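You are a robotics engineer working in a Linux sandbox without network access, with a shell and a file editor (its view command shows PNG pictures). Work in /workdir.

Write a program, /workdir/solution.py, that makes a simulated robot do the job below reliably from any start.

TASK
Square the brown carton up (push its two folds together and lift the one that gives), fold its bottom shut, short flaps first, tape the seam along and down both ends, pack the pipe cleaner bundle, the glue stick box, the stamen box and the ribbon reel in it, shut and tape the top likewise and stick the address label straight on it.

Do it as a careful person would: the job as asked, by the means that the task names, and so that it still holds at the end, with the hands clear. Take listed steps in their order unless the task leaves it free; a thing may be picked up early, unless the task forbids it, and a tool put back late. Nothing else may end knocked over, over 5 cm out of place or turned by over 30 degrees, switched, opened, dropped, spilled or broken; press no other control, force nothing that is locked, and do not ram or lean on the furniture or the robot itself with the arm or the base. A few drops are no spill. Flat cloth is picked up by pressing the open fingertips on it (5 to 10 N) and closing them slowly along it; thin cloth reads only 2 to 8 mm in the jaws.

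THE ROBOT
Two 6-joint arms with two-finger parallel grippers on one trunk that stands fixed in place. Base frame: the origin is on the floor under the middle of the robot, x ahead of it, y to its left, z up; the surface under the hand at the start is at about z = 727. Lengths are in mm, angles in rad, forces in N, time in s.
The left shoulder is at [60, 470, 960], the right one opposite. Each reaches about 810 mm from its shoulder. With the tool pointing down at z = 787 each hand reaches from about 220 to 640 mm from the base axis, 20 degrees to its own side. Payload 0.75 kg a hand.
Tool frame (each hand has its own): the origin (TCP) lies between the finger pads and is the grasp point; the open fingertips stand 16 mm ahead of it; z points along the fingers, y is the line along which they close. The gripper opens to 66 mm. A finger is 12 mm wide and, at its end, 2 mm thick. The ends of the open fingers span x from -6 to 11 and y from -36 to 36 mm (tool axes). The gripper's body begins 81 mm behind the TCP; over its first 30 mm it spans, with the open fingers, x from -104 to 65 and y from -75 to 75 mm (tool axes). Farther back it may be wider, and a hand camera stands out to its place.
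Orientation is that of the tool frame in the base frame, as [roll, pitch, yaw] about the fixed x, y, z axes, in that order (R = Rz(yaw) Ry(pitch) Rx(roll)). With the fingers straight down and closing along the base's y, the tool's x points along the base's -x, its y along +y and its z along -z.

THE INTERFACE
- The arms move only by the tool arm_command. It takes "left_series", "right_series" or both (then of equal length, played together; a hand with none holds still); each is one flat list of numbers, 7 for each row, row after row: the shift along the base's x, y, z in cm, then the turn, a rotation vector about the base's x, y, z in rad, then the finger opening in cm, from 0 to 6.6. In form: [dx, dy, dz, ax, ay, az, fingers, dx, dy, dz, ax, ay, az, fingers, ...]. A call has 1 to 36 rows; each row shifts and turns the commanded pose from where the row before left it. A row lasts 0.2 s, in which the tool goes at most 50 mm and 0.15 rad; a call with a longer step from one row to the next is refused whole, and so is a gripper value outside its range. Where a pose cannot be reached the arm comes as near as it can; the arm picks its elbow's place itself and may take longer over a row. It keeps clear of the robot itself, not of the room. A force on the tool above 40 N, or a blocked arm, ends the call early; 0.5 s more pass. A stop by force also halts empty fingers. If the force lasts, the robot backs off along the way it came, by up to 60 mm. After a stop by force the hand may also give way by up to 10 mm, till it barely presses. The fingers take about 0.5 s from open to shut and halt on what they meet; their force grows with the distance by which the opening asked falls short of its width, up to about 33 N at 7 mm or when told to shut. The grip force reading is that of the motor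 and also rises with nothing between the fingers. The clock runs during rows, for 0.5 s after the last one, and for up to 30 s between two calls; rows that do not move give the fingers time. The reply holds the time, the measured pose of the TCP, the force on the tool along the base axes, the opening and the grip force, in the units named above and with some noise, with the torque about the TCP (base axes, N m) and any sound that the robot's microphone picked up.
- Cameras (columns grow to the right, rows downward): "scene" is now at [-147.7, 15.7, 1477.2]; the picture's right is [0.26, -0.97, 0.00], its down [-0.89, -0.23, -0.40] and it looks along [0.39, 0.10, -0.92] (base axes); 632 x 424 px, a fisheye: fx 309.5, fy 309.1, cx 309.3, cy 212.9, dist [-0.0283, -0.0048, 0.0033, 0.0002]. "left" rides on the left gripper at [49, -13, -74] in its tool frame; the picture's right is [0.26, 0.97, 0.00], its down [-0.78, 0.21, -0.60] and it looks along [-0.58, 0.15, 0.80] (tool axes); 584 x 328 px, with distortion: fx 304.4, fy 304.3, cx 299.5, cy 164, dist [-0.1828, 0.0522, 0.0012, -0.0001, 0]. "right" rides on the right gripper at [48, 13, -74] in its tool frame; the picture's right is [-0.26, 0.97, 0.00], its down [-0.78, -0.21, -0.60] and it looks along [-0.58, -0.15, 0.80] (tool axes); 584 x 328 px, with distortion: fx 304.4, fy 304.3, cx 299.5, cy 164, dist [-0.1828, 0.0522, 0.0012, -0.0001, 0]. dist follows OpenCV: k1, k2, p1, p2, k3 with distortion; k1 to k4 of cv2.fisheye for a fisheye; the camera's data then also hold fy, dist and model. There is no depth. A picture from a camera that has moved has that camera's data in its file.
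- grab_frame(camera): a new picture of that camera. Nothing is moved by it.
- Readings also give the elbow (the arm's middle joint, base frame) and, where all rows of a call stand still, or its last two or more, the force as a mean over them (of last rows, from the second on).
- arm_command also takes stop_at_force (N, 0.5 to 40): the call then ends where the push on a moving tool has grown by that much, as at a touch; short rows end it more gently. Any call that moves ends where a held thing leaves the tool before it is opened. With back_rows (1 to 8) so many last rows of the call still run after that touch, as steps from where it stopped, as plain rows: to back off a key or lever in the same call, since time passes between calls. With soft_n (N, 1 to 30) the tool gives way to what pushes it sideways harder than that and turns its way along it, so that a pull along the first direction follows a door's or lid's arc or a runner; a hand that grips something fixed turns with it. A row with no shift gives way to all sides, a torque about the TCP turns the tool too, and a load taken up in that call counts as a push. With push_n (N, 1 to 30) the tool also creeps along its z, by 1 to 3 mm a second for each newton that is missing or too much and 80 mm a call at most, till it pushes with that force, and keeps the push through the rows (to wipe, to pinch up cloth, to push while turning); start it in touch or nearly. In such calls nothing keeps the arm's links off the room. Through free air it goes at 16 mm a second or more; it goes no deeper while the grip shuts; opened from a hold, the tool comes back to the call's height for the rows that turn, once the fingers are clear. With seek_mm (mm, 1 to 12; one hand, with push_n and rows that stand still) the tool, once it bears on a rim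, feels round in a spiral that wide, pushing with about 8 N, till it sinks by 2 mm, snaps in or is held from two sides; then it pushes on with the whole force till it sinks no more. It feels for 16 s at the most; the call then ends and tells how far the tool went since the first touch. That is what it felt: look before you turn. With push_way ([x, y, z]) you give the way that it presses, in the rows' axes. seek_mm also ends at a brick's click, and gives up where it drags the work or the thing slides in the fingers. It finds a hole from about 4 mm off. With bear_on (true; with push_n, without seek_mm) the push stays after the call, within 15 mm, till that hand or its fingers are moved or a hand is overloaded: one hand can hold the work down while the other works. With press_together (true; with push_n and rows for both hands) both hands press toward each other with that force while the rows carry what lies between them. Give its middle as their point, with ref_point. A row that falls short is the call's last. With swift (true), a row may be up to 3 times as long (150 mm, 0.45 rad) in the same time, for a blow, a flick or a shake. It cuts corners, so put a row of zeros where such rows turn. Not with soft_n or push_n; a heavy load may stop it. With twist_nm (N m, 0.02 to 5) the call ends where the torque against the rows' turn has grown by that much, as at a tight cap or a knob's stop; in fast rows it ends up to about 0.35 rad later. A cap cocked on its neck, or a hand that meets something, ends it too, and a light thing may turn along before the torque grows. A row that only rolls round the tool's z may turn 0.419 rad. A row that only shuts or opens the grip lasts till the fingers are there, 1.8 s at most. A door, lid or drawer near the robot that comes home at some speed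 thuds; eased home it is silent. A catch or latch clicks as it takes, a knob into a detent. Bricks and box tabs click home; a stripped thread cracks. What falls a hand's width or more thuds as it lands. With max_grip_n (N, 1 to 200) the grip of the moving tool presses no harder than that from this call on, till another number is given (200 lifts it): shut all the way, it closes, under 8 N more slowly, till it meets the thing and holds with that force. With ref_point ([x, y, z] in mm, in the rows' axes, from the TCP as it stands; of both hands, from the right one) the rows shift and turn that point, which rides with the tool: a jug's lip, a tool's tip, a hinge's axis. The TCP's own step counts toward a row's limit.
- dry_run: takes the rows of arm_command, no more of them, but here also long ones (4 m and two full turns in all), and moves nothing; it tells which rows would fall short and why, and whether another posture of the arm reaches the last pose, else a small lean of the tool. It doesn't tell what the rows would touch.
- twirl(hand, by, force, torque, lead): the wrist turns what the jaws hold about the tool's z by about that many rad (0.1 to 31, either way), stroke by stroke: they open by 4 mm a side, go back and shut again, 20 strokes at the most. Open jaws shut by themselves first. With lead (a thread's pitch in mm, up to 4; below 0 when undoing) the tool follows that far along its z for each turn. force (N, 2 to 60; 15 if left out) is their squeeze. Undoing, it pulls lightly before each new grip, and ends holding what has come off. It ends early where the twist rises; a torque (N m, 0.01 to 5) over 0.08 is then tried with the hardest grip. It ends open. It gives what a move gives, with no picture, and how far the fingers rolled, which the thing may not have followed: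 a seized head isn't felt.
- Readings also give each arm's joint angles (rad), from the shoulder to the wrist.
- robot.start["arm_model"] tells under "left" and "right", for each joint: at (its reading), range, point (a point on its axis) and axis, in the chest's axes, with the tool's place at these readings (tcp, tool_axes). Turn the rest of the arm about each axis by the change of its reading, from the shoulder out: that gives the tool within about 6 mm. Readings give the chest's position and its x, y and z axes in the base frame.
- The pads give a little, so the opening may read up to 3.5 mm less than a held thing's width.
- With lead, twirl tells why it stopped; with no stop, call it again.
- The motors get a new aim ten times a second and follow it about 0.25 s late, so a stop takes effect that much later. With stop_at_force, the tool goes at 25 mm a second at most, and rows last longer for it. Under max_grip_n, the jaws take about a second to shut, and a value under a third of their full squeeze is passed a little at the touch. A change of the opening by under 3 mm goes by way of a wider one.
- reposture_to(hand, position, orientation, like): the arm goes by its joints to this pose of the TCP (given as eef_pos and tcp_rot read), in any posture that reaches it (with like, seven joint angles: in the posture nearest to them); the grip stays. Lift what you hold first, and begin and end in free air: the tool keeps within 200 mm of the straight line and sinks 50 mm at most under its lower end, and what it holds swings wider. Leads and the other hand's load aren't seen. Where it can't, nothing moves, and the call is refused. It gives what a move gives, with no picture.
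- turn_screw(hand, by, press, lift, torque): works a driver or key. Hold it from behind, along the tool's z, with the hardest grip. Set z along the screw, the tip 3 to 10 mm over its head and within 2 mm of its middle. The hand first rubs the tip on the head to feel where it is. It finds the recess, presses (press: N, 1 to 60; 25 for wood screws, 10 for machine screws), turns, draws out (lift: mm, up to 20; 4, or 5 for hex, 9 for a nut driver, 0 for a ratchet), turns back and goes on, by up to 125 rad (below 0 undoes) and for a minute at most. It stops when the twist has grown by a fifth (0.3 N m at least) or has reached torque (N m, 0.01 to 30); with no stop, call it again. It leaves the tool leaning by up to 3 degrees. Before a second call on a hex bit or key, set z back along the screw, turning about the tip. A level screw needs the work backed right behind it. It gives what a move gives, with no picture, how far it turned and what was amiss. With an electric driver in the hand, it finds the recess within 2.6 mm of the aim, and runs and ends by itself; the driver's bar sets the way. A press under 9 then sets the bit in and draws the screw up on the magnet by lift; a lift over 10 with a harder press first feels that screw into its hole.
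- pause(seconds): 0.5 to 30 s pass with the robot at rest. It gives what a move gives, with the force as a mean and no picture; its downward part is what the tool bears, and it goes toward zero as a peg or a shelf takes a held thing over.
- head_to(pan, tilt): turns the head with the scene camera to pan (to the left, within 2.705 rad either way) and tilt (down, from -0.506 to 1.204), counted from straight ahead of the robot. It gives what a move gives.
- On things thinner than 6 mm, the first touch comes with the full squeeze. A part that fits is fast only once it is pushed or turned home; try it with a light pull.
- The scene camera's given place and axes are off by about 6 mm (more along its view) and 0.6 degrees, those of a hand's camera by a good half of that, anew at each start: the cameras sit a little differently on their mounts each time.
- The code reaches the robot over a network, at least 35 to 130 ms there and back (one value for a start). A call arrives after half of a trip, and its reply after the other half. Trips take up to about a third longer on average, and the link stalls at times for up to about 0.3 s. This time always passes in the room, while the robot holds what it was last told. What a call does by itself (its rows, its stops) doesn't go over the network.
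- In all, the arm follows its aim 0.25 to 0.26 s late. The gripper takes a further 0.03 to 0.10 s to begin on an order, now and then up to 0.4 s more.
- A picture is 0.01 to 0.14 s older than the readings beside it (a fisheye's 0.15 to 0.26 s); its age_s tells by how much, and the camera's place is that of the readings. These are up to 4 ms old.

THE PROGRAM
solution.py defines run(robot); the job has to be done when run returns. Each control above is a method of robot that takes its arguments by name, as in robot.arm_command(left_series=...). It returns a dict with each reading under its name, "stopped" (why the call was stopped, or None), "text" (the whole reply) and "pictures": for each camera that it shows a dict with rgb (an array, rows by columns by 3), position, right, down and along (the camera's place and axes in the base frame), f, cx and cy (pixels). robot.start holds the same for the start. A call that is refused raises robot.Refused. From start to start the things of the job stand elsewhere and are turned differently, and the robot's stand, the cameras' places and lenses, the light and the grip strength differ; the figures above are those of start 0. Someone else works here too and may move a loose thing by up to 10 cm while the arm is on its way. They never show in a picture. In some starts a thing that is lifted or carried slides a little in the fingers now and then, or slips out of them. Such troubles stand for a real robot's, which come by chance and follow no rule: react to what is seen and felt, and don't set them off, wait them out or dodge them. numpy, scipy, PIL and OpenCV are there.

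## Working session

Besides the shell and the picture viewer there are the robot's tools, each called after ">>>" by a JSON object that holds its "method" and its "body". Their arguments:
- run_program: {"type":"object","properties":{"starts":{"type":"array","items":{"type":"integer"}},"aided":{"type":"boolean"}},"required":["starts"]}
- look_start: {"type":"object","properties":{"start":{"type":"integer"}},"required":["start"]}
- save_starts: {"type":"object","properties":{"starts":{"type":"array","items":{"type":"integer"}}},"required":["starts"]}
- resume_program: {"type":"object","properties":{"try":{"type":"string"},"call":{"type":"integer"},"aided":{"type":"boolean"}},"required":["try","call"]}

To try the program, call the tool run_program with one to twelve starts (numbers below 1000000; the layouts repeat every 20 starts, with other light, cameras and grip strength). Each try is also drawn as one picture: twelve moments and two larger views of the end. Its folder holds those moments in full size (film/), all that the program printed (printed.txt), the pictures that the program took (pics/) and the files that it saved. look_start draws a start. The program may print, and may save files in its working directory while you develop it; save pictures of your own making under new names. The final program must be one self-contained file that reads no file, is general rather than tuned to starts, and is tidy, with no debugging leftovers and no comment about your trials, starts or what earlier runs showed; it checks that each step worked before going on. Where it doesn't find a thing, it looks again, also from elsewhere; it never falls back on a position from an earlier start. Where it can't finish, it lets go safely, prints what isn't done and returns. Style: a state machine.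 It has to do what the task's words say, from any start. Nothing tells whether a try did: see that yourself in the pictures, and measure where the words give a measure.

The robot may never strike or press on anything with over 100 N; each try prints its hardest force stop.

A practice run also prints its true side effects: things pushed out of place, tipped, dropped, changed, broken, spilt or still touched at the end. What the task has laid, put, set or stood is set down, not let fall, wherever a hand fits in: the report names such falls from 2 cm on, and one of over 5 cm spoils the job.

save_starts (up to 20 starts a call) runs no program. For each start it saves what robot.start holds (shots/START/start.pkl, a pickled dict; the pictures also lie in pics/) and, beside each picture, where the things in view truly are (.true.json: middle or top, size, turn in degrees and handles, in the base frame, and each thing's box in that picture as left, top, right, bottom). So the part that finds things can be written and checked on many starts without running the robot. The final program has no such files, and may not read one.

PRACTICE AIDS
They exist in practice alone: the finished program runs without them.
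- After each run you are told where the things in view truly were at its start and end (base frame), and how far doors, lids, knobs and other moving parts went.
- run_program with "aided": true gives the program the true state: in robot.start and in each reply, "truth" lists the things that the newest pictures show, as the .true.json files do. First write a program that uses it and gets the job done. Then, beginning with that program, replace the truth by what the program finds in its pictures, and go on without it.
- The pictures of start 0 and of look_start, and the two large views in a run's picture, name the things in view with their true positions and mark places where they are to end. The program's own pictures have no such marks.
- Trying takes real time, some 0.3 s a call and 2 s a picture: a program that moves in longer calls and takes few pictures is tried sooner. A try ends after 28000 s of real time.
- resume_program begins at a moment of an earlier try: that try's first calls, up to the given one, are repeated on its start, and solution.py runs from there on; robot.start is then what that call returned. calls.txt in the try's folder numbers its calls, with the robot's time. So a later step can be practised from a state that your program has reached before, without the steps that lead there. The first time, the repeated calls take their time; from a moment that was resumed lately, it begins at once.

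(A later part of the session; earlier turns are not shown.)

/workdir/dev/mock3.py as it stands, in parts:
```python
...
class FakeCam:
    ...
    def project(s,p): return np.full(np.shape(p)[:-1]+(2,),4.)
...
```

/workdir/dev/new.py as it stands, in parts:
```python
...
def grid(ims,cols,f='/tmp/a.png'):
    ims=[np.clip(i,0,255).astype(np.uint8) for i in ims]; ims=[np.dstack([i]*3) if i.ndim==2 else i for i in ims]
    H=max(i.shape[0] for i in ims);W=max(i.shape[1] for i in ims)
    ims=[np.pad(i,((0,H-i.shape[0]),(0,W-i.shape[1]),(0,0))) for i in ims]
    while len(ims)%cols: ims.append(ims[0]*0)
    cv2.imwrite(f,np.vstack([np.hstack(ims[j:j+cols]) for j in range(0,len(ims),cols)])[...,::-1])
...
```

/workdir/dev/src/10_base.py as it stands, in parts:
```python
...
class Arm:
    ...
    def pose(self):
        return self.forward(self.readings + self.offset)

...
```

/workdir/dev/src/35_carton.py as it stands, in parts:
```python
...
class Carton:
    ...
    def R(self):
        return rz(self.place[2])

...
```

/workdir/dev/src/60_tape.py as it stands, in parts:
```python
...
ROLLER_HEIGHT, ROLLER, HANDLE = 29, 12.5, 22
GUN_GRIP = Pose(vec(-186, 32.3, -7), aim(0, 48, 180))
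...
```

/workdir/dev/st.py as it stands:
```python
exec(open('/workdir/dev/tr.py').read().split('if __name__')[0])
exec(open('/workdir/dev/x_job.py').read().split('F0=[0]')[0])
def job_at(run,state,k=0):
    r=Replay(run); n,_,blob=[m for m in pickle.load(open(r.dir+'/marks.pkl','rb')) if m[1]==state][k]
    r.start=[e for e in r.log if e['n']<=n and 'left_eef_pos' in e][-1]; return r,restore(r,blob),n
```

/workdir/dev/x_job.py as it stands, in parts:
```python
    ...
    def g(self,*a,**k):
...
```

>>> {"method": "run_program", "body": {"starts": [0,1,2,4,5,7,13,19], "aided": true}}

```text
start 0: the program ran to its end; ended at 300 s after 132 calls; force stops 1, the hardest at 40 N; side effects: none; picture: runs/052_start0/film.png
truly, at the start (base frame, mm): pipe cleaner bundle middle [330.0, -2.0, 737.0], turned 11.0 degrees; brown carton inside top [340.0, -203.0, 805.0], turned -123.0 degrees; glue stick box middle [234.0, 61.0, 734.0], turned 0.0 degrees; stamen box middle [258.0, 133.0, 739.0], turned -83.0 degrees; ribbon reel middle [342.0, 101.0, 737.0], turned -41.0 degrees; address label middle [465.0, 23.0, 800.0], turned -96.0 degrees; brown carton left wall middle [394.0, -201.0, 735.0], turned to 2.0 degrees (shut 90.0, open 0.0); brown carton left top flap middle [465.0, -247.0, 735.0], turned to 0.0 degrees (shut 90.0, open 0.0); brown carton left bottom flap middle [322.0, -156.0, 735.0], turned to 0.0 degrees (shut 90.0, open 0.0); brown carton front top flap middle [452.0, -275.0, 729.0], turned to 0.0 degrees (shut 90.0, open 0.0); brown carton front bottom flap middle [303.0, -179.0, 729.0], turned to 0.0 degrees (shut 90.0, open 0.0); brown carton back wall middle [297.0, -353.0, 738.0], turned to 178.0 degrees (shut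 90.0, open 0.0); brown carton back top flap middle [372.0, -401.0, 738.0], turned to 0.0 degrees (shut 90.0, open 0.0); brown carton back bottom flap middle [222.0, -305.0, 738.0], turned to 0.0 degrees (shut 90.0, open 0.0); label feeder middle [503.0, 19.0, 762.0], turned -96.0 degrees; carton leaflet middle [689.0, -287.0, 858.0], turned -92.0 degrees
truly, at the end (base frame, mm): brown carton middle [364.0, -102.0, 729.0], turned -134.0 degrees; pipe cleaner bundle middle [540.0, 204.0, 737.0], turned 0.0 degrees; brown carton inside top [331.0, -71.0, 805.0], turned -134.0 degrees; glue stick box middle [234.0, 61.0, 734.0], turned 0.0 degrees; stamen box middle [258.0, 133.0, 739.0], turned -83.0 degrees; ribbon reel middle [475.0, -336.0, 739.0], turned -67.0 degrees; address label middle [465.0, 23.0, 800.0], turned -96.0 degrees; blue tape gun middle [386.0, -610.0, 754.0], turned 6.0 degrees; hamper tray middle [316.0, 340.0, 740.0], turned -90.0 degrees; brown carton right top flap middle [301.0, -290.0, 731.0], turned to 0.1 degrees (shut 90.0, open 0.0); brown carton back top flap middle [324.0, -271.0, 738.0], turned to 0.0 degrees (shut 90.0, open 0.0); brown carton back wall middle [260.0, -210.0, 738.0], turned to 178.0 degrees (shut 90.0, open 0.0)
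truly, parts that move: brown carton left wall turns from 90 (shut) to 0 (open) degrees: 2 at the start, 2 to 2 on the way, 2 at the end; brown carton left top flap turns from 90 (shut) to 0 (open) degrees: 0 at the start, 0 to 0 on the way, 0 at the end; brown carton left bottom flap turns from 90 (shut) to 0 (open) degrees: 0 at the start, -0.4 to 0 on the way, -0.4 at the end; brown carton front top flap turns from 90 (shut) to 0 (open) degrees: 0 at the start, 0 to 0.2 on the way, 0.2 at the end; brown carton front bottom flap turns from 90 (shut) to 0 (open) degrees: 0 at the start, 0 to 0.7 on the way, 0.7 at the end; brown carton back wall turns from 90 (shut) to 0 (open) degrees: 178 at the start, 178 to 178 on the way, 178 at the end; brown carton back top flap turns from 90 (shut) to 0 (open) degrees: 0 at the start, 0 to 0 on the way, 0 at the end; brown carton back bottom flap turns from 90 (shut) to 0 (open) degrees: 0 at the start, 0 to 0 on the way, 0 at the end

start 1: the program ran to its end; ended at 778 s after 381 calls; force stops 0; side effects: none; picture: runs/052_start1/film.png
truly, at the start (base frame, mm): brown carton middle [507.0, -274.0, 729.0], turned -110.0 degrees; pipe cleaner bundle middle [333.0, -119.0, 739.0], turned 82.0 degrees; brown carton inside top [465.0, -259.0, 805.0], turned -110.0 degrees; glue stick box middle [422.0, 11.0, 734.0], turned -7.0 degrees; stamen box middle [305.0, 27.0, 739.0], turned -109.0 degrees; ribbon reel middle [455.0, -67.0, 737.0], turned -19.0 degrees; address label middle [559.0, 26.0, 800.0], turned -68.0 degrees; brown carton back bottom flap middle [373.0, -385.0, 738.0], turned to 0.0 degrees (shut 90.0, open 0.0); brown carton back wall middle [456.0, -415.0, 738.0], turned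 to 178.0 degrees (shut 90.0, open 0.0); brown carton front bottom flap middle [423.0, -244.0, 729.0], turned to 0.0 degrees (shut 90.0, open 0.0); brown carton left bottom flap middle [437.0, -217.0, 735.0], turned to 0.0 degrees (shut 90.0, open 0.0); brown carton left wall middle [517.0, -246.0, 735.0], turned to 2.0 degrees (shut 90.0, open 0.0); brown carton back top flap middle [540.0, -445.0, 738.0], turned to 0.0 degrees (shut 90.0, open 0.0); brown carton front top flap middle [591.0, -304.0, 729.0], turned to 0.0 degrees (shut 90.0, open 0.0); brown carton left top flap middle [597.0, -274.0, 735.0], turned to 0.0 degrees (shut 90.0, open 0.0); label feeder middle [594.0, 40.0, 762.0], turned -68.0 degrees
truly, at the end (base frame, mm): brown carton middle [335.0, -272.0, 853.0], turned -34.0 degrees; pipe cleaner bundle middle [410.0, 85.0, 737.0], turned 1.0 degrees; brown carton inside top [378.0, -208.0, 898.0], turned -34.0 degrees; glue stick box middle [422.0, 11.0, 734.0], turned -7.0 degrees; stamen box middle [305.0, 27.0, 739.0], turned -109.0 degrees; ribbon reel middle [298.0, -44.0, 737.0], turned 43.0 degrees; address label middle [559.0, 26.0, 800.0], turned -68.0 degrees; brown carton back bottom flap middle [402.0, -177.0, 904.0], turned to 90.3 degrees (shut 90.0, open 0.0); brown carton left bottom flap middle [322.0, -171.0, 900.0], turned to 90.0 degrees (shut 90.0, open 0.0); brown carton back wall middle [423.0, -146.0, 853.0], turned to 90.9 degrees (shut 90.0, open 0.0); brown carton front bottom flap middle [357.0, -240.0, 904.0], turned to 90.2 degrees (shut 90.0, open 0.0); brown carton left wall middle [291.0, -149.0, 853.0], turned to 89.1 degrees (shut 90.0, open 0.0); brown carton right bottom flap middle [436.0, -247.0, 900.0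], turned to 90.0 degrees (shut 90.0, open 0.0); brown carton right wall middle [468.0, -268.0, 853.0], turned to 89.1 degrees (shut 90.0, open 0.0); brown carton left top flap middle [291.0, -149.0, 769.0], turned to 0.0 degrees (shut 90.0, open 0.0); brown carton front top flap middle [336.0, -271.0, 765.0], turned to 1.2 degrees (shut 90.0, open 0.0)
truly, parts that move: brown carton back bottom flap turns from 90 (shut) to 0 (open) degrees: 0 at the start, -0.9 to 90.3 on the way, 90.3 at the end; brown carton back wall turns from 90 (shut) to 0 (open) degrees: 178 at the start, 45 to 178 on the way, 90.9 at the end; brown carton front bottom flap turns from 90 (shut) to 0 (open) degrees: 0 at the start, -0.2 to 90.3 on the way, 90.2 at the end; brown carton left bottom flap turns from 90 (shut) to 0 (open) degrees: 0 at the start, 0 to 129.7 on the way, 90 at the end; brown carton left wall turns from 90 (shut) to 0 (open) degrees: 2 at the start, 2 to 135 on the way, 89.1 at the end; brown carton back top flap turns from 90 (shut) to 0 (open) degrees: 0 at the start, -0.2 to 3.7 on the way, -0.2 at the end; brown carton front top flap turns from 90 (shut) to 0 (open) degrees: 0 at the start, -0.1 to 5.1 on the way, 1.2 at the end; brown carton left top flap turns from 90 (shut) to 0 (open) degrees: 0 at the start, 0 to 0 on the way, 0 at the end

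start 2: the program ran to its end; ended at 734 s after 310 calls; force stops 2, the hardest at 40 N; side effects: post gun is still touched; picture: runs/052_start2/film.png
truly, at the start (base frame, mm): brown carton middle [412.0, -217.0, 729.0], turned -116.0 degrees; pipe cleaner bundle middle [299.0, -30.0, 737.0], turned -2.0 degrees; brown carton inside top [372.0, -197.0, 805.0], turned -116.0 degrees; glue stick box middle [226.0, 39.0, 734.0], turned 4.0 degrees; stamen box middle [236.0, -129.0, 741.0], turned 90.0 degrees; ribbon reel middle [265.0, 121.0, 737.0], turned -143.0 degrees; address label middle [478.0, 71.0, 800.0], turned -79.0 degrees; brown carton back wall middle [346.0, -352.0, 738.0], turned to 178.0 degrees (shut 90.0, open 0.0); brown carton left wall middle [425.0, -190.0, 735.0], turned to 2.0 degrees (shut 90.0, open 0.0); brown carton front top flap middle [492.0, -256.0, 729.0], turned to 0.0 degrees (shut 90.0, open 0.0); brown carton back top flap middle [426.0, -391.0, 738.0], turned to 0.0 degrees (shut 90.0, open 0.0); brown carton left top flap middle [501.0, -227.0, 735.0], turned to 0.0 degrees (shut 90.0, open 0.0); brown carton front bottom flap middle [332.0, -178.0, 729.0], turned to 0.0 degrees (shut 90.0, open 0.0); brown carton left bottom flap middle [349.0, -153.0, 735.0], turned to 0.0 degrees (shut 90.0, open 0.0); brown carton back bottom flap middle [266.0, -312.0, 738.0], turned to 0.0 degrees (shut 90.0, open 0.0); label feeder middle [516.0, 78.0, 762.0], turned -79.0 degrees
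truly, at the end (base frame, mm): brown carton middle [314.0, -253.0, 853.0], turned -46.0 degrees; pipe cleaner bundle middle [359.0, 99.0, 737.0], turned 40.0 degrees; brown carton inside top [369.0, -200.0, 898.0], turned -46.0 degrees; glue stick box middle [221.0, 42.0, 734.0], turned 7.0 degrees; stamen box middle [305.0, -496.0, 741.0], turned 168.0 degrees; ribbon reel middle [265.0, 121.0, 737.0], turned -143.0 degrees; address label middle [478.0, 71.0, 800.0], turned -79.0 degrees; blue tape gun middle [290.0, -655.0, 754.0], turned -170.0 degrees; brown carton back bottom flap middle [396.0, -171.0, 904.0], turned to 89.9 degrees (shut 90.0, open 0.0); brown carton back wall middle [423.0, -145.0, 853.0], turned to 89.4 degrees (shut 90.0, open 0.0); brown carton left bottom flap middle [321.0, -150.0, 900.0], turned to 89.7 degrees (shut 90.0, open 0.0); brown carton left wall middle [294.0, -123.0, 853.0], turned to 90.6 degrees (shut 90.0, open 0.0); label feeder middle [516.0, 78.0, 762.0], turned -79.0 degrees; brown carton front bottom flap middle [342.0, -227.0, 904.0], turned to 89.8 degrees (shut 90.0, open 0.0); brown carton right bottom flap middle [416.0, -248.0, 900.0], turned to 89.7 degrees (shut 90.0, open 0.0); brown carton left top flap middle [294.0, -123.0, 769.0], turned to 0.0 degrees (shut 90.0, open 0.0)
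truly, parts that move: brown carton back wall turns from 90 (shut) to 0 (open) degrees: 178 at the start, 45 to 178 on the way, 89.4 at the end; brown carton left wall turns from 90 (shut) to 0 (open) degrees: 2 at the start, 2 to 135 on the way, 90.6 at the end; brown carton front top flap turns from 90 (shut) to 0 (open) degrees: 0 at the start, -0.3 to 2.8 on the way, 2.8 at the end; brown carton back top flap turns from 90 (shut) to 0 (open) degrees: 0 at the start, -0.8 to 4.6 on the way, -0.8 at the end; brown carton left top flap turns from 90 (shut) to 0 (open) degrees: 0 at the start, 0 to 0 on the way, 0 at the end; brown carton front bottom flap turns from 90 (shut) to 0 (open) degrees: 0 at the start, 0 to 90.3 on the way, 89.8 at the end; brown carton left bottom flap turns from 90 (shut) to 0 (open) degrees: 0 at the start, 0 to 129.9 on the way, 89.7 at the end; brown carton back bottom flap turns from 90 (shut) to 0 (open) degrees: 0 at the start, -1.5 to 90.3 on the way, 89.9 at the end

start 4: the program ran to its end; ended at 1179 s after 562 calls; force stops 0; side effects: post carton left is still touched; picture: runs/052_start4/film.png
truly, at the start (base frame, mm): brown carton middle [430.0, -104.0, 729.0], turned -73.0 degrees; pipe cleaner bundle middle [432.0, 141.0, 737.0], turned 11.0 degrees; brown carton inside top [387.0, -117.0, 805.0], turned -73.0 degrees; glue stick box middle [475.0, 232.0, 734.0], turned 160.0 degrees; stamen box middle [318.0, 282.0, 739.0], turned 150.0 degrees; ribbon reel middle [311.0, 202.0, 737.0], turned 91.0 degrees; address label middle [590.0, 221.0, 800.0], turned -87.0 degrees; brown carton left bottom flap middle [339.0, -100.0, 735.0], turned to 0.0 degrees (shut 90.0, open 0.0); brown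 carton front bottom flap middle [345.0, -130.0, 729.0], turned to 0.0 degrees (shut 90.0, open 0.0); brown carton left wall middle [421.0, -75.0, 735.0], turned to 2.0 degrees (shut 90.0, open 0.0); brown carton back bottom flap middle [389.0, -273.0, 738.0], turned to 0.0 degrees (shut 90.0, open 0.0); label feeder middle [628.0, 223.0, 762.0], turned -87.0 degrees; brown carton left top flap middle [502.0, -50.0, 735.0], turned to 0.0 degrees (shut 90.0, open 0.0); brown carton back wall middle [474.0, -247.0, 738.0], turned to 178.0 degrees (shut 90.0, open 0.0); brown carton front top flap middle [514.0, -77.0, 729.0], turned to 0.0 degrees (shut 90.0, open 0.0); hamper tray middle [416.0, 490.0, 740.0], turned -90.0 degrees
truly, at the end (base frame, mm): brown carton middle [283.0, -134.0, 779.0], turned 0.0 degrees; pipe cleaner bundle middle [342.0, -207.0, 747.0], turned -91.0 degrees; stamen box middle [287.0, -245.0, 745.0], turned -89.0 degrees; address label middle [590.0, 221.0, 800.0], turned -87.0 degrees; brown carton front top flap middle [283.0, -156.0, 862.0], turned to 34.6 degrees (shut 90.0, open 0.0); blue tape gun middle [407.0, -531.0, 754.0], turned -99.0 degrees; brown carton right top flap middle [351.0, -211.0, 830.0], turned to 85.2 degrees (shut 90.0, open 0.0); brown carton left top flap middle [214.0, -211.0, 830.0], turned to 85.2 degrees (shut 90.0, open 0.0); brown carton back top flap middle [282.0, -266.0, 862.0], turned to 34.2 degrees (shut 90.0, open 0.0); brown carton right wall middle [389.0, -212.0, 780.0], turned to 89.9 degrees (shut 90.0, open 0.0); brown carton left wall middle [176.0, -211.0, 780.0], turned to 89.9 degrees (shut 90.0, open 0.0); brown carton back wall middle [283.0, -288.0, 780.0], turned to 90.1 degrees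 (shut 90.0, open 0.0)
truly, parts that move: brown carton left bottom flap turns from 90 (shut) to 0 (open) degrees: 0 at the start, 0 to 129.7 on the way, 89.7 at the end; brown carton front bottom flap turns from 90 (shut) to 0 (open) degrees: 0 at the start, -0.1 to 90.3 on the way, 89.9 at the end; brown carton left wall turns from 90 (shut) to 0 (open) degrees: 2 at the start, 2 to 135 on the way, 89.9 at the end; brown carton back bottom flap turns from 90 (shut) to 0 (open) degrees: 0 at the start, -1 to 90.3 on the way, 89.9 at the end; brown carton left top flap turns from 90 (shut) to 0 (open) degrees: 0 at the start, 0 to 129.5 on the way, 85.2 at the end; brown carton back wall turns from 90 (shut) to 0 (open) degrees: 178 at the start, 45 to 178 on the way, 90.1 at the end; brown carton front top flap turns from 90 (shut) to 0 (open) degrees: 0 at the start, -97.5 to 89.8 on the way, 34.6 at the end; brown carton back top flap turns from 90 (shut) to 0 (open) degrees: 0 at the start, -97 to 90 on the way, 34.2 at the end

start 5: the program ran to its end; ended at 1061 s after 476 calls; force stops 0; side effects: none; picture: runs/052_start5/film.png
truly, at the start (base frame, mm): pipe cleaner bundle middle [311.0, -17.0, 737.0], turned 3.0 degrees; brown carton inside top [433.0, -229.0, 805.0], turned -96.0 degrees; glue stick box middle [344.0, 49.0, 734.0], turned 3.0 degrees; stamen box middle [272.0, 124.0, 739.0], turned 80.0 degrees; ribbon reel middle [424.0, 126.0, 737.0], turned 148.0 degrees; address label middle [553.0, 54.0, 800.0], turned -88.0 degrees; brown carton left bottom flap middle [396.0, -195.0, 735.0], turned to 0.0 degrees (shut 90.0, open 0.0); brown carton front bottom flap middle [389.0, -224.0, 729.0], turned to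 0.0 degrees (shut 90.0, open 0.0); brown carton left wall middle [480.0, -204.0, 735.0], turned to 2.0 degrees (shut 90.0, open 0.0); brown carton back bottom flap middle [372.0, -373.0, 738.0], turned to 0.0 degrees (shut 90.0, open 0.0); brown carton back wall middle [461.0, -383.0, 738.0], turned to 178.0 degrees (shut 90.0, open 0.0); brown carton left top flap middle [565.0, -213.0, 735.0], turned to 0.0 degrees (shut 90.0, open 0.0); brown carton front top flap middle [565.0, -243.0, 729.0], turned to 0.0 degrees (shut 90.0, open 0.0); brown carton back top flap middle [549.0, -392.0, 738.0], turned to 0.0 degrees (shut 90.0, open 0.0); label feeder middle [591.0, 55.0, 762.0], turned -88.0 degrees; hamper tray middle [366.0, 340.0, 740.0], turned -90.0 degrees
truly, at the end (base frame, mm): brown carton middle [423.0, -141.0, 779.0], turned -42.0 degrees; address label middle [388.0, -165.0, 832.0], turned -132.0 degrees; blue tape gun middle [383.0, -610.0, 754.0], turned 6.0 degrees; brown carton back top flap middle [346.0, -227.0, 830.0], turned to 90.0 degrees (shut 90.0, open 0.0); brown carton back wall middle [321.0, -256.0, 779.0], turned to 90.2 degrees (shut 90.0, open 0.0); hamper tray middle [366.0, 340.0, 740.0], turned -90.0 degrees; brown carton right top flap middle [423.0, -244.0, 826.0], turned to 90.0 degrees (shut 90.0, open 0.0); brown carton right wall middle [451.0, -270.0, 779.0], turned to 89.8 degrees (shut 90.0, open 0.0); brown carton left top flap middle [320.0, -153.0, 826.0], turned to 90.0 degrees (shut 90.0, open 0.0)
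truly, parts that move: brown carton left bottom flap turns from 90 (shut) to 0 (open) degrees: 0 at the start, 0 to 130 on the way, 89.7 at the end; brown carton front bottom flap turns from 90 (shut) to 0 (open) degrees: 0 at the start, 0 to 90.3 on the way, 89.9 at the end; brown carton left wall turns from 90 (shut) to 0 (open) degrees: 2 at the start, 2 to 135 on the way, 89.8 at the end; brown carton back bottom flap turns from 90 (shut) to 0 (open) degrees: 0 at the start, -0.9 to 90.3 on the way, 89.9 at the end; brown carton back wall turns from 90 (shut) to 0 (open) degrees: 178 at the start, 45 to 178 on the way, 90.2 at the end; brown carton left top flap turns from 90 (shut) to 0 (open) degrees: 0 at the start, 0 to 129.5 on the way, 90 at the end; brown carton front top flap turns from 90 (shut) to 0 (open) degrees: 0 at the start, -96.8 to 90.3 on the way, 90.3 at the end; brown carton back top flap turns from 90 (shut) to 0 (open) degrees: 0 at the start, -95.3 to 90.3 on the way, 90 at the end

start 7: the program ran to its end; ended at 567 s after 267 calls; force stops 10, the hardest at 44 N; side effects: post gun is still touched; picture: runs/052_start7/film.png
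truly, at the start (base frame, mm): brown carton middle [388.0, -304.0, 729.0], turned -78.0 degrees; pipe cleaner bundle middle [313.0, -68.0, 737.0], turned -3.0 degrees; brown carton inside top [345.0, -313.0, 805.0], turned -78.0 degrees; glue stick box middle [304.0, -11.0, 734.0], turned -1.0 degrees; stamen box middle [291.0, 66.0, 739.0], turned -165.0 degrees; ribbon reel middle [386.0, 75.0, 737.0], turned 41.0 degrees; address label middle [513.0, -22.0, 800.0], turned -87.0 degrees; brown carton back wall middle [418.0, -451.0, 738.0], turned to 178.0 degrees (shut 90.0, open 0.0); label feeder middle [551.0, -20.0, 762.0], turned -87.0 degrees; brown carton back bottom flap middle [331.0, -469.0, 738.0], turned to 0.0 degrees (shut 90.0, open 0.0); brown carton back top flap middle [505.0, -433.0, 738.0], turned to 0.0 degrees (shut 90.0, open 0.0); brown carton left wall middle [382.0, -275.0, 735.0], turned to 2.0 degrees (shut 90.0, open 0.0); brown carton front bottom flap middle [301.0, -322.0, 729.0], turned to 0.0 degrees (shut 90.0, open 0.0); brown carton left bottom flap middle [299.0, -292.0, 735.0], turned to 0.0 degrees (shut 90.0, open 0.0); brown carton front top flap middle [475.0, -286.0, 729.0], turned to 0.0 degrees (shut 90.0, open 0.0); brown carton left top flap middle [466.0, -258.0, 735.0], turned to 0.0 degrees (shut 90.0, open 0.0)
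truly, at the end (base frame, mm): brown carton middle [318.0, -249.0, 853.0], turned -38.0 degrees; pipe cleaner bundle middle [513.0, 102.0, 737.0], turned 0.0 degrees; brown carton inside top [365.0, -189.0, 898.0], turned -38.0 degrees; glue stick box middle [304.0, -11.0, 734.0], turned -1.0 degrees; stamen box middle [291.0, 66.0, 739.0], turned -165.0 degrees; ribbon reel middle [386.0, 75.0, 737.0], turned 41.0 degrees; address label middle [513.0, -22.0, 800.0], turned -87.0 degrees; blue tape gun middle [362.0, -719.0, 754.0], turned -171.0 degrees; brown carton back wall middle [412.0, -128.0, 853.0], turned to 89.9 degrees (shut 90.0, open 0.0); brown carton back bottom flap middle [389.0, -158.0, 904.0], turned to 89.9 degrees (shut 90.0, open 0.0); brown carton left bottom flap middle [311.0, -146.0, 900.0], turned to 89.7 degrees (shut 90.0, open 0.0); brown carton left wall middle [281.0, -122.0, 853.0], turned to 90.1 degrees (shut 90.0, open 0.0); label feeder middle [551.0, -20.0, 762.0], turned -87.0 degrees; brown carton right bottom flap middle [419.0, -231.0, 900.0], turned to 89.7 degrees (shut 90.0, open 0.0); brown carton front bottom flap middle [341.0, -219.0, 904.0], turned to 89.7 degrees (shut 90.0, open 0.0); brown carton left top flap middle [281.0, -122.0, 769.0], turned to 0.0 degrees (shut 90.0, open 0.0)
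truly, parts that move: brown carton back wall turns from 90 (shut) to 0 (open) degrees: 178 at the start, 45 to 178 on the way, 89.9 at the end; brown carton back bottom flap turns from 90 (shut) to 0 (open) degrees: 0 at the start, -2.5 to 90.2 on the way, 89.9 at the end; brown carton back top flap turns from 90 (shut) to 0 (open) degrees: 0 at the start, -1.1 to 4.3 on the way, 0.7 at the end; brown carton left wall turns from 90 (shut) to 0 (open) degrees: 2 at the start, 2 to 135 on the way, 90.1 at the end; brown carton front bottom flap turns from 90 (shut) to 0 (open) degrees: 0 at the start, 0 to 90.3 on the way, 89.7 at the end; brown carton left bottom flap turns from 90 (shut) to 0 (open) degrees: 0 at the start, 0 to 129.8 on the way, 89.7 at the end; brown carton front top flap turns from 90 (shut) to 0 (open) degrees: 0 at the start, 0 to 2.3 on the way, 2.3 at the end; brown carton left top flap turns from 90 (shut) to 0 (open) degrees: 0 at the start, 0 to 0 on the way, 0 at the end

start 13: the program ran to its end; ended at 1050 s after 493 calls; force stops 0; side effects: none; picture: runs/052_start13/film.png
truly, at the start (base frame, mm): pipe cleaner bundle middle [369.0, -24.0, 737.0], turned 1.0 degrees; brown carton inside top [460.0, -201.0, 805.0], turned -95.0 degrees; glue stick box middle [402.0, 51.0, 734.0], turned -4.0 degrees; stamen box middle [321.0, 143.0, 739.0], turned -81.0 degrees; ribbon reel middle [500.0, 61.0, 737.0], turned -168.0 degrees; address label middle [610.0, 63.0, 800.0], turned -116.0 degrees; brown carton back bottom flap middle [403.0, -347.0, 738.0], turned to 0.0 degrees (shut 90.0, open 0.0); brown carton back wall middle [492.0, -354.0, 738.0], turned to 178.0 degrees (shut 90.0, open 0.0);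 brown carton front bottom flap middle [416.0, -198.0, 729.0], turned to 0.0 degrees (shut 90.0, open 0.0); brown carton left bottom flap middle [423.0, -168.0, 735.0], turned to 0.0 degrees (shut 90.0, open 0.0); brown carton left wall middle [507.0, -175.0, 735.0], turned to 2.0 degrees (shut 90.0, open 0.0); brown carton back top flap middle [581.0, -362.0, 738.0], turned to 0.0 degrees (shut 90.0, open 0.0); hamper tray middle [416.0, 340.0, 740.0], turned -90.0 degrees; brown carton front top flap middle [593.0, -213.0, 729.0], turned to 0.0 degrees (shut 90.0, open 0.0); brown carton left top flap middle [592.0, -182.0, 735.0], turned to 0.0 degrees (shut 90.0, open 0.0); label feeder middle [645.0, 46.0, 762.0], turned -116.0 degrees
truly, at the end (base frame, mm): brown carton middle [418.0, -148.0, 779.0], turned -45.0 degrees; address label middle [384.0, -168.0, 832.0], turned -135.0 degrees; brown carton back top flap middle [337.0, -230.0, 830.0], turned to 90.0 degrees (shut 90.0, open 0.0); brown carton back wall middle [310.0, -257.0, 779.0], turned to 90.1 degrees (shut 90.0, open 0.0); hamper tray middle [402.0, 353.0, 740.0], turned -91.0 degrees; blue tape gun middle [474.0, -607.0, 754.0], turned 7.0 degrees; brown carton left top flap middle [315.0, -154.0, 826.0], turned to 90.0 degrees (shut 90.0, open 0.0); brown carton front top flap middle [391.0, -175.0, 830.0], turned to 90.3 degrees (shut 90.0, open 0.0)
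truly, parts that move: brown carton back bottom flap turns from 90 (shut) to 0 (open) degrees: 0 at the start, -1.5 to 90.3 on the way, 89.9 at the end; brown carton back wall turns from 90 (shut) to 0 (open) degrees: 178 at the start, 45 to 178 on the way, 90.1 at the end; brown carton front bottom flap turns from 90 (shut) to 0 (open) degrees: 0 at the start, -1.5 to 90.3 on the way, 89.9 at the end; brown carton left bottom flap turns from 90 (shut) to 0 (open) degrees: 0 at the start, 0 to 129.2 on the way, 89.7 at the end; brown carton left wall turns from 90 (shut) to 0 (open) degrees: 2 at the start, 2 to 135 on the way, 89.9 at the end; brown carton back top flap turns from 90 (shut) to 0 (open) degrees: 0 at the start, -98.7 to 90.3 on the way, 90 at the end; brown carton front top flap turns from 90 (shut) to 0 (open) degrees: 0 at the start, -98.2 to 90.3 on the way, 90.3 at the end; brown carton left top flap turns from 90 (shut) to 0 (open) degrees: 0 at the start, 0 to 129.3 on the way, 90 at the end

start 19: the program ran to its end; ended at 1088 s after 500 calls; force stops 0; side effects: none; picture: runs/052_start19/film.png
truly, at the start (base frame, mm): brown carton middle [377.0, -130.0, 729.0], turned -86.0 degrees; pipe cleaner bundle middle [417.0, 28.0, 739.0], turned -179.0 degrees; brown carton inside top [332.0, -133.0, 805.0], turned -86.0 degrees; glue stick box middle [286.0, 120.0, 734.0], turned 20.0 degrees; stamen box middle [396.0, 109.0, 739.0], turned 124.0 degrees; ribbon reel middle [460.0, 222.0, 737.0], turned -100.0 degrees; address label middle [557.0, 117.0, 800.0], turned -82.0 degrees; brown carton left wall middle [375.0, -100.0, 735.0], turned to 2.0 degrees (shut 90.0, open 0.0); brown carton left top flap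 middle [460.0, -94.0, 735.0], turned to 0.0 degrees (shut 90.0, open 0.0); brown carton front top flap middle [466.0, -124.0, 729.0], turned to 0.0 degrees (shut 90.0, open 0.0); brown carton left bottom flap middle [290.0, -105.0, 735.0], turned to 0.0 degrees (shut 90.0, open 0.0); brown carton front bottom flap middle [288.0, -135.0, 729.0], turned to 0.0 degrees (shut 90.0, open 0.0); brown carton back wall middle [386.0, -279.0, 738.0], turned to 178.0 degrees (shut 90.0, open 0.0); brown carton back top flap middle [475.0, -274.0, 738.0], turned to 0.0 degrees (shut 90.0, open 0.0); brown carton back bottom flap middle [298.0, -285.0, 738.0], turned to 0.0 degrees (shut 90.0, open 0.0); label feeder middle [594.0, 123.0, 762.0], turned -82.0 degrees
truly, at the end (base frame, mm): brown carton middle [416.0, -110.0, 779.0], turned -46.0 degrees; address label middle [379.0, -131.0, 832.0], turned -136.0 degrees; hamper tray middle [366.0, 440.0, 740.0], turned -90.0 degrees; blue tape gun middle [430.0, -521.0, 754.0], turned 10.0 degrees; brown carton back top flap middle [332.0, -190.0, 830.0], turned to 89.9 degrees (shut 90.0, open 0.0); brown carton back wall middle [304.0, -216.0, 779.0], turned to 90.1 degrees (shut 90.0, open 0.0)
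truly, parts that move: brown carton left wall turns from 90 (shut) to 0 (open) degrees: 2 at the start, 2 to 135 on the way, 89.9 at the end; brown carton left top flap turns from 90 (shut) to 0 (open) degrees: 0 at the start, 0 to 129.6 on the way, 89.9 at the end; brown carton front top flap turns from 90 (shut) to 0 (open) degrees: 0 at the start, -99.2 to 90.2 on the way, 90.2 at the end; brown carton left bottom flap turns from 90 (shut) to 0 (open) degrees: 0 at the start, 0 to 129.6 on the way, 89.7 at the end; brown carton front bottom flap turns from 90 (shut) to 0 (open) degrees: 0 at the start, 0 to 90.3 on the way, 89.9 at the end; brown carton back wall turns from 90 (shut) to 0 (open) degrees: 178 at the start, 45 to 178 on the way, 90.1 at the end; brown carton back top flap turns from 90 (shut) to 0 (open) degrees: 0 at the start, -98.6 to 90.3 on the way, 89.9 at the end; brown carton back bottom flap turns from 90 (shut) to 0 (open) degrees: 0 at the start, -1.3 to 90.3 on the way, 89.9 at the end
```

```bash
cd /workdir/dev; cat pr; cat > fl <<'E'
#!/bin/bash
# failures only
for d in /workdir/runs/$1*; do echo "-- $(basename $d)"; grep -E '^#[0-9]+ [0-9]+s [a-zA-Z]|Traceback|Error|left the tool' $d/printed.txt | grep -v '^#[0-9]* [0-9]*s heard' | cut -c1-${2:-150} | head -${3:-12}; done
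E
chmod +x fl; ./fl 052
```

```text
#!/bin/bash
d=$(ls -dt /workdir/runs/* | head -1); [ -n "$1" ] && d=$(ls -d /workdir/runs/$1* | head -1)
cat $d/out.txt $d/printed.txt 2>/dev/null | grep -v '^ *\.\?$' | cut -c1-${2:-260}
-- 052_start0
-- 052_start1
-- 052_start13
-- 052_start19
-- 052_start2
-- 052_start4
-- 052_start5
-- 052_start7
```

```bash
cd /workdir/dev; sed -i 's#\$d/printed.txt#-h $d/out.txt $d/printed.txt#' fl; ./fl 052 170
```

```text
-- 052_start0
#41 92s make_room: stopped in row 3 (right hand): the force on the tool passed its limit at 40 N (the readings are from after the stop); the commanded pose is now the mea
#105 258s make_room: the right arm does not reach [484.  78. 751.]
#112 269s make_room: the right arm does not reach [484.  79. 751.]
#119 279s make_room: the right arm does not reach [484.  78. 751.]
#126 289s make_room: the right arm does not reach [484.  79. 751.]
#132 300s Not done: square the carton up; shut and tape its bottom; pack the items; shut and tape its top; stick the label on straight
-- 052_start1
#221 477s tape: the right arm would run into a joint's stop
#235 514s check_tape: the tape does not cover the seam
#288 600s tape: the tape does not stick to the carton's end
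#304 635s check_tape: the tape does not cover the seam
#376 772s   TEXT [] stopped in row 29 (right hand): the held thing left the tool; the commanded pose is now the measured one
#376 772s return_gun: stopped in row 29 (right hand): the held thing left the tool; the commanded pose is now the measured one
-- 052_start13
#493 1050s The job is done.
-- 052_start19
#500 1088s The job is done.
-- 052_start2
#60 144s make_room: the fingers missed the stamen box
#274 651s tape: stopped in row 3 (right hand): the arm was blocked; the commanded pose is now the measured one
#277 656s let go: stopped in row 3 (left hand): the force on the tool passed its limit at 40 N (the readings are from after the stop); the commanded pose is now the measu
#282 672s let go: stopped in row 12 (right hand): the force on the tool passed its limit at 40 N (the readings are from after the stop); the commanded pose is now the mea
#286 681s return_gun: the right arm would run into a joint's stop
#292 694s let go: the right arm would run into a joint's stop
#295 702s return_gun: the right arm would run into a joint's stop
#301 714s let go: the right arm would run into a joint's stop
#304 722s return_gun: the right arm would run into a joint's stop
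#310 734s let go: the right arm would run into a joint's stop
-- 052_start4
#112 248s check_standing: the carton does not look as it should
#373 804s pack: the stamen box is no longer where it was
#386 826s pack: the fingers missed the stamen box
#396 842s pack: the stamen box is no longer where it was
#552 1161s tape: the right arm would run into a joint's stop
-- 052_start5
#297 673s pack: the fingers missed the ribbon reel
#476 1061s The job is done.
-- 052_start7
#205 439s tape: stopped in row 3 (right hand): the arm was blocked; the commanded pose is now the measured one
#208 443s let go: stopped in row 3 (left hand): the force on the tool passed its limit at 40 N (the readings are from after the stop); the commanded pose is now the measu
#214 462s let go: stopped in row 7 (right hand): the force on the tool passed its limit at 40 N (the readings are from after the stop); the commanded pose is now the meas
#219 473s return_gun: stopped in row 7 (right hand): the force on the tool passed its limit at 44 N (the readings are from after the stop); the commanded pose is now the 
#227 488s let go: stopped in row 7 (right hand): the force on the tool passed its limit at 40 N (the readings are from after the stop); the commanded pose is now the meas
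#233 499s return_gun: stopped in row 2 (right hand): the force on the tool passed its limit at 42 N (the readings are from after the stop); the commanded pose is now the 
#241 514s let go: stopped in row 7 (right hand): the force on the tool passed its limit at 40 N (the readings are from after the stop); the commanded pose is now the meas
#246 525s return_gun: stopped in row 7 (right hand): the force on the tool passed its limit at 40 N (the readings are from after the stop); the commanded pose is now the 
#254 540s let go: stopped in row 7 (right hand): the force on the tool passed its limit at 40 N (the readings are from after the stop); the commanded pose is now the meas
#259 552s return_gun: stopped in row 7 (right hand): the force on the tool passed its limit at 40 N (the readings are from after the stop); the commanded pose is now the 
#267 566s let go: stopped in row 7 (right hand): the force on the tool passed its limit at 42 N (the readings are from after the stop); the commanded pose is now the meas
```

```bash
cd /workdir/dev; ./pr 052_start7 190 | awk -F'[# ]' '$2>=140 && $2<=210' | cut -c1-175; cat rl.py
```

```text
#140 330s   spot tape gun True 1 [-6.8 -3.9 -1. ] 0.89
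#145 342s == fetch_gun -> tape bbf=47 fbf=48 lbf=87 lw=90 rbf=87
#146 342s   fit [ 362.5 -202.    45.2] err [-3.9 -2.2  0.7] 0.44 [50, 48, 83, 81]
#152 359s   roller [  6.4 -26.8  29.4] true [ 30.5 -30.4  28.9] miss [ 6.4 -1.8  1.4] F [ 5. -2. -3.] box [ 1.9  0.2 -0.7]
#154 362s   roller [   2.2 -152.9   38.4] true [   9.  -157.1   28.6] miss [ 2.2 -2.9  3.4] F [-3.  3. -7.] box [ 1.9  0.2 -0.7]
#154 362s   grip [ 9.3  0.  -0.7] -6.0
#155 363s   roller [   8.3 -141.7  -49.8] true [  14.7 -147.   -59.9] miss [ 8.3 -2.4  3.2] F [ 5. -3. -5.] box [ 1.9  0.2 -0.7]
#156 364s   roller [   2.1 -132.6  -48.5] true [   8.6 -138.7  -59.3] miss [ 7.9 -4.3  4.5] F [ 5. -2. -4.] box [ 1.9  0.2 -0.7]
#157 366s   roller [   0.3 -117.9  -49.7] true [   6.5 -123.4  -60.4] miss [7.5 3.4 3.3] F [ 5. -4. -3.] box [ 1.9  0.2 -0.7]
#158 367s   roller [  -2.7 -120.9  -50.9] true [   2.9 -122.3  -61.1] miss [4.8 0.4 2.1] F [ 2. -4. -5.] box [ 1.9 -0.8 -0.7]
#159 368s   roller [  -1.9 -119.1  -49.9] true [   3.4 -122.6  -60.5] miss [3.7 2.2 3.1] F [-4. -4. -7.] box [ 1.9  0.2 -0.7]
#160 369s   roller [   0.2 -121.2  -48.8] true [   4.2 -121.7  -59.6] miss [4.5 0.  4.2] F [-4. -3. -5.] box [ 1.9  0.2 -0.7]
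#161 370s   roller [   3.4 -120.8  -47.6] true [   8.5 -121.8  -58. ] miss [7.8 0.4 5.4] F [-0. -3. -2.] box [ 1.9  0.2 -0.7]
#162 372s   TEXT ['heard: rip'] 
#162 372s   roller [  -3.2 -117.6  -36.2] true [   1.4 -122.3  -48. ] miss [3.6 3.6 0.2] F [ 2. -5. -8.] box [ 0.9 -0.8 -0.7]
#163 373s   TEXT ['heard: rip'] 
#163 373s   roller [   0.3 -120.9  -20.1] true [   2.1 -122.1  -32.1] miss [ 4.9  0.4 -0.5] F [ 1. -5. -8.] box [ 0.9 -0.8 -0.7]
#164 374s   TEXT ['heard: rip'] 
#164 374s   roller [  -2.  -120.4   -3.1] true [  -0.3 -122.3  -14.5] miss [ 2.8  0.9 -0.1] F [ 2. -5. -7.] box [ 0.9 -0.8 -0.7]
#165 376s   roller [   1.4 -120.2    2.6] true [   7.4 -128.1   -9.3] miss [4.7 1.  2.6] F [-0.  1. -6.] box [ 0.9 -0.8 -0.7]
#166 378s   roller [   0.2 -105.3   20.5] true [   6.8 -111.6    8.9] miss [ 4.5 -7.3  3.5] F [ 5. -3. -2.] box [ 0.9 -0.8 -0.7]
#167 379s   TEXT ['heard: rip'] 
#167 379s   roller [  -5.4 -109.9   14.3] true [   1.  -115.5    3.3] miss [ -1.  -12.9   1.8] F [ 3. -5.  2.] box [ 0.9 -0.8 -0.7]
#168 383s   TEXT ['heard: rip'] 
#168 383s   roller [-2.5 -7.8 15.3] true [ -9.5 -59.4  11.3] miss [-1.9 -7.8  2.8] F [ 3. -2.  4.] box [ 0.9 -0.8 -0.7]
#174 394s   TEXT ['heard: snap'] 
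#174 394s   roller [ 2.5 60.   5.6] true [-68.   55.6  11.5] miss [-1.6 10.  -6.9] F [-3. -2. -5.] box [ 1.9  0.2 -0.7]
#175 398s   roller [  4.5 100.3   5.1] true [-65.3  97.8  11.1] miss [-0.   6.3 -7.4] F [-4. -3. -3.] box [ 1.9  0.2 -0.7]
#176 399s   roller [  3.1 101.4  14.1] true [-69.2 101.4  19.2] miss [-0.4 -0.6  1.6] F [-4. -4. -5.] box [ 1.9  0.2 -0.7]
#177 402s   roller [  2.  125.9  15.1] true [-70.2 128.1  18.3] miss [-1.4 -1.3  2.6] F [-4. -5. -4.] box [ 1.9  0.2 -0.7]
#178 404s   roller [  4.  125.7  -7.2] true [-68.3 127.6  -3.9] miss [-0.1 -2.5  2.8] F [-2. -4. -4.] box [ 1.9  0.2 -0.7]
#179 405s   roller [  3.3 115.7  -7.8] true [-70.3 121.6  -6.1] miss [-0.1 -5.6  2.2] F [ 5.  7. -5.] box [ 1.9  0.2 -0.7]
#180 406s   roller [  3.7 115.1 -10.3] true [-72.6 119.7  -7.2] miss [ 0.6 -6.1 -0.3] F [ 4.  6. -5.] box [ 2.3 -0.2 -0.2]
#181 407s   roller [ 0.9 99.2 -2.9] true [-80.6 105.7   6.8] miss [ -1.8 -22.1   7.1] F [ 3.  4. -4.] box [ 5.2 -1.1  1.8]
#182 408s   roller [ 6.7 98.2 -2.1] true [-71.6  90.   27.2] miss [ -1.5 -23.1   7.9] F [-3. -5. -4.] box [ 5.2 -1.1  1.8]
#183 410s   roller [ 7.9 98.8 -1.6] true [-66.7  79.9  43.8] miss [ -0.5 -22.4   8.4] F [-1. -1. -5.] box [ 5.2 -1.1  1.8]
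#184 411s   roller [  5.   96.3 -15.6] true [-61.6  67.   49.4] miss [ -2.8 -25.    8.7] F [-0. -0. -2.] box [ 5.2 -1.1  1.8]
#185 412s   roller [  6.1  95.5 -29.5] true [-49.1  57.4  53.7] miss [ -3.1 -25.7   9.2] F [-2. -0. -3.] box [ 5.2 -1.1  1.8]
#186 413s   roller [  6.6  95.6 -42.2] true [36.9 39.8 46.1] miss [ -3.2 -25.7  10.8] F [-1. -1. -2.] box [ 5.2 -1.1  1.8]
#187 414s   roller [  8.8 108.7 -48. ] true [71.  56.9 41.4] miss [ -1.3 -12.5   5. ] F [-1. -2. -2.] box [ 5.2 -1.1  1.8]
#188 417s   roller [ 16.2 105.6  -4.8] true [92.8 57.7 92.1] miss [ -2.8 -15.7   5.2] F [ 1.  1. -7.] box [ 5.2 -1.1  1.8]
#189 418s   roller [15.8 98.3 -1.3] true [103.  55. 100.] miss [ -3.7 -23.    8.7] F [-1. -0. -7.] box [ 5.2 -1.1  1.8]
#190 419s   roller [16.4 90.7  0.4] true [118.1  53.  106.3] miss [ -4.  -30.5  10.4] F [ 0.  1. -5.] box [ 5.2 -1.1  1.8]
#191 420s   roller [16.6 90.4  2.1] true [129.8  58.8 109. ] miss [ -4.3 -30.8  12.1] F [-2. -2. -5.] box [ 5.2 -1.1  1.8]
#192 421s   roller [16.6 89.7  2.5] true [142.   65.8 107.2] miss [ -4.6 -31.5  12.5] F [-1. -2. -5.] box [ 5.2 -1.1  1.8]
#193 423s   roller [ 16.2  89.3 -11.5] true [153.2  73.6  90.1] miss [ -5.3 -31.9  12.8] F [-0. -1. -2.] box [ 5.2 -1.1  1.8]
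#194 424s   roller [ 17.4  89.6 -26.2] true [164.1  82.7  70.7] miss [ -4.7 -31.6  12.5] F [ 0.  0. -3.] box [ 5.2 -1.1  1.8]
#195 425s   roller [ 17.1  88.9 -40.7] true [172.1  90.5  49.3] miss [ -4.7 -32.3  12.3] F [ 0. -0. -2.] box [ 5.2 -1.1  1.8]
#196 426s   roller [ 19.  106.9 -46.5] true [179.7 121.3  37.4] miss [ -2.8 -14.4   6.5] F [ 0.  1. -2.] box [ 5.2 -1.1  1.8]
#197 429s   roller [ -4.7 103.4  -4.8] true [163.5 127.9  66.5] miss [ -5.1 -17.8   5.2] F [ 4.  3. -6.] box [ 5.2 -1.1  1.8]
#198 430s   roller [-5.7 98.1 -2.2] true [167.2 130.5  57.8] miss [ -7.3 -23.1   7.8] F [ 1.  1. -6.] box [ 5.2 -1.1  1.8]
#199 431s   roller [-2.9 92.1  1. ] true [173.  132.4  49.7] miss [ -6.4 -29.2  11. ] F [-1. -2. -6.] box [ 5.2 -1.1  1.8]
#200 432s   roller [-2.3 92.4  1.3] true [175.2 140.8  39.6] miss [ -5.8 -28.8  11.3] F [-1.  0. -4.] box [ 5.2 -1.1  1.8]
#201 434s   roller [-2.1 92.  -0.6] true [175.8 141.9  36.9] miss [ -5.1 -29.3   9.4] F [-3. -1. -3.] box [ 6.2 -0.1  1.8]
#202 435s   roller [  2.1  90.  -10.8] true [179.2 137.6  32.4] miss [ -0.4 -31.2  13.5] F [-4. -2.  2.] box [ 6.2 -0.1  1.8]
#203 436s   roller [  1.6  84.9 -25.3] true [177.9 126.4  26.1] miss [  2.6 -36.3  13.4] F [-1. -4.  4.] box [ 6.2 -0.1  1.8]
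#204 437s   roller [  3.3  84.  -40.9] true [177.7 119.7  18.8] miss [  5.8 -37.3  12.1] F [-1. -6.  6.] box [ 6.2 -0.1  1.8]
#205 439s   TEXT [] stopped in row 3 (right hand): the arm was blocked; the commanded pose is now the measured one
#205 439s   roller [ 12.3  96.3 -57.8] true [185.3 127.5  10.3] miss [0. 0. 0.] F [-3. -2.  0.] box [7.2 0.9 1.8]
#205 439s == tape -> None bbf=90 btf=2 fbf=90 lbf=90 lw=90 rbf=90 rw=90
#205 439s tape: stopped in row 3 (right hand): the arm was blocked; the commanded pose is now the measured one
#208 443s   TEXT [] stopped in row 3 (left hand): the force on the tool passed its limit at 40 N (the readings are from after the stop); the commanded pose is now the measured
#208 443s let go: stopped in row 3 (left hand): the force on the tool passed its limit at 40 N (the readings are from after the stop); the commanded pose is now the measured o
# rl.py RUN n0 n1: true roller against the true carton
exec(open('/workdir/dev/new.py').read())
r=Replay(sys.argv[1]); last=ZERO
for e in r.log:
    T={t['name']:t for t in e.get('truth',[])}; g=T.get('blue tape gun')
    if g and e['call']=='arm_command' and 'right_series' in e['kw'] and int(sys.argv[2])<=e['n']<=int(sys.argv[3]):
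        b=true_box(T); h,s,_=gun_skew(T); z=rz(b[2]+180+h)@vec(cos(s),0,sin(s)); c,H=vec(*g['centre']),vec(*g['handles'][0]); d=unit(c-H)
        if abs(d[2])>.9: z=rz(g['yaw']-90)@vec(cos(s),0,sin(s)) if 0 else z
        G=np.column_stack([d,np.cross(z,d),z])@rz(-heading_of([93,17.7])); top=906.2 if max(t['pivot'][2] for n,t in T.items() if n.endswith('flap'))>870 else 832.5
        p=((c+H)/2-G@vec(-187.5,41.15,0)-at_height(b,top))@rz(b[2])
        print(e['n'],p.round().astype(int),'lean',round(math.degrees(math.acos(-G[2,0]))),'yaw',round(h),'slope',s,'w',e['right_grip_width'],b.round().astype(int),*[l[6:] for l in e['text'].split('\n') if l.startswith('heard')])
```

```bash
cd /workdir/dev; for s in 1 2 4 5 7 13 19; do echo "-- $s"; ./pr 052_start$s/ 200 | grep -B2 ' grip \[' | grep -v '^--' | cut -c1-75 | paste - - - | sed 's/  */ /g'; done; cat > /tmp/g2.py <<'E'
exec(open('/workdir/dev/st.py').read())
ims=[]
for s in (1,2,4,5,7,13,19):
    r,job,n=job_at(f'052_start{s}','tape',0)
    k=[f for f,c in r.frames if f>n and c=='left'][0]; c=r.pic(job.rig,k); hand=job.rig.arms['right'].pose(); g=GUN_GRIP
    im=c.rgb.copy()
    P=np.array([(a,-ROLLER,z) for a in(0,-4,-8) for z in(24,-24)]+[(ROLLER-1,-5,z) for z in range(-15,16,6)])
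    for u in c.project(hand.p+(P-g.p)@g.R@hand.R.T): cv2.circle(im,tuple(u.astype(int)),1,(0,255,0),-1)
    ims.append(im[:,100:500])
grid(ims,4)
E
python3 /tmp/g2.py
```

```text
-- 1
-- 2
-- 4
-- 5
-- 7
-- 13
-- 19
```

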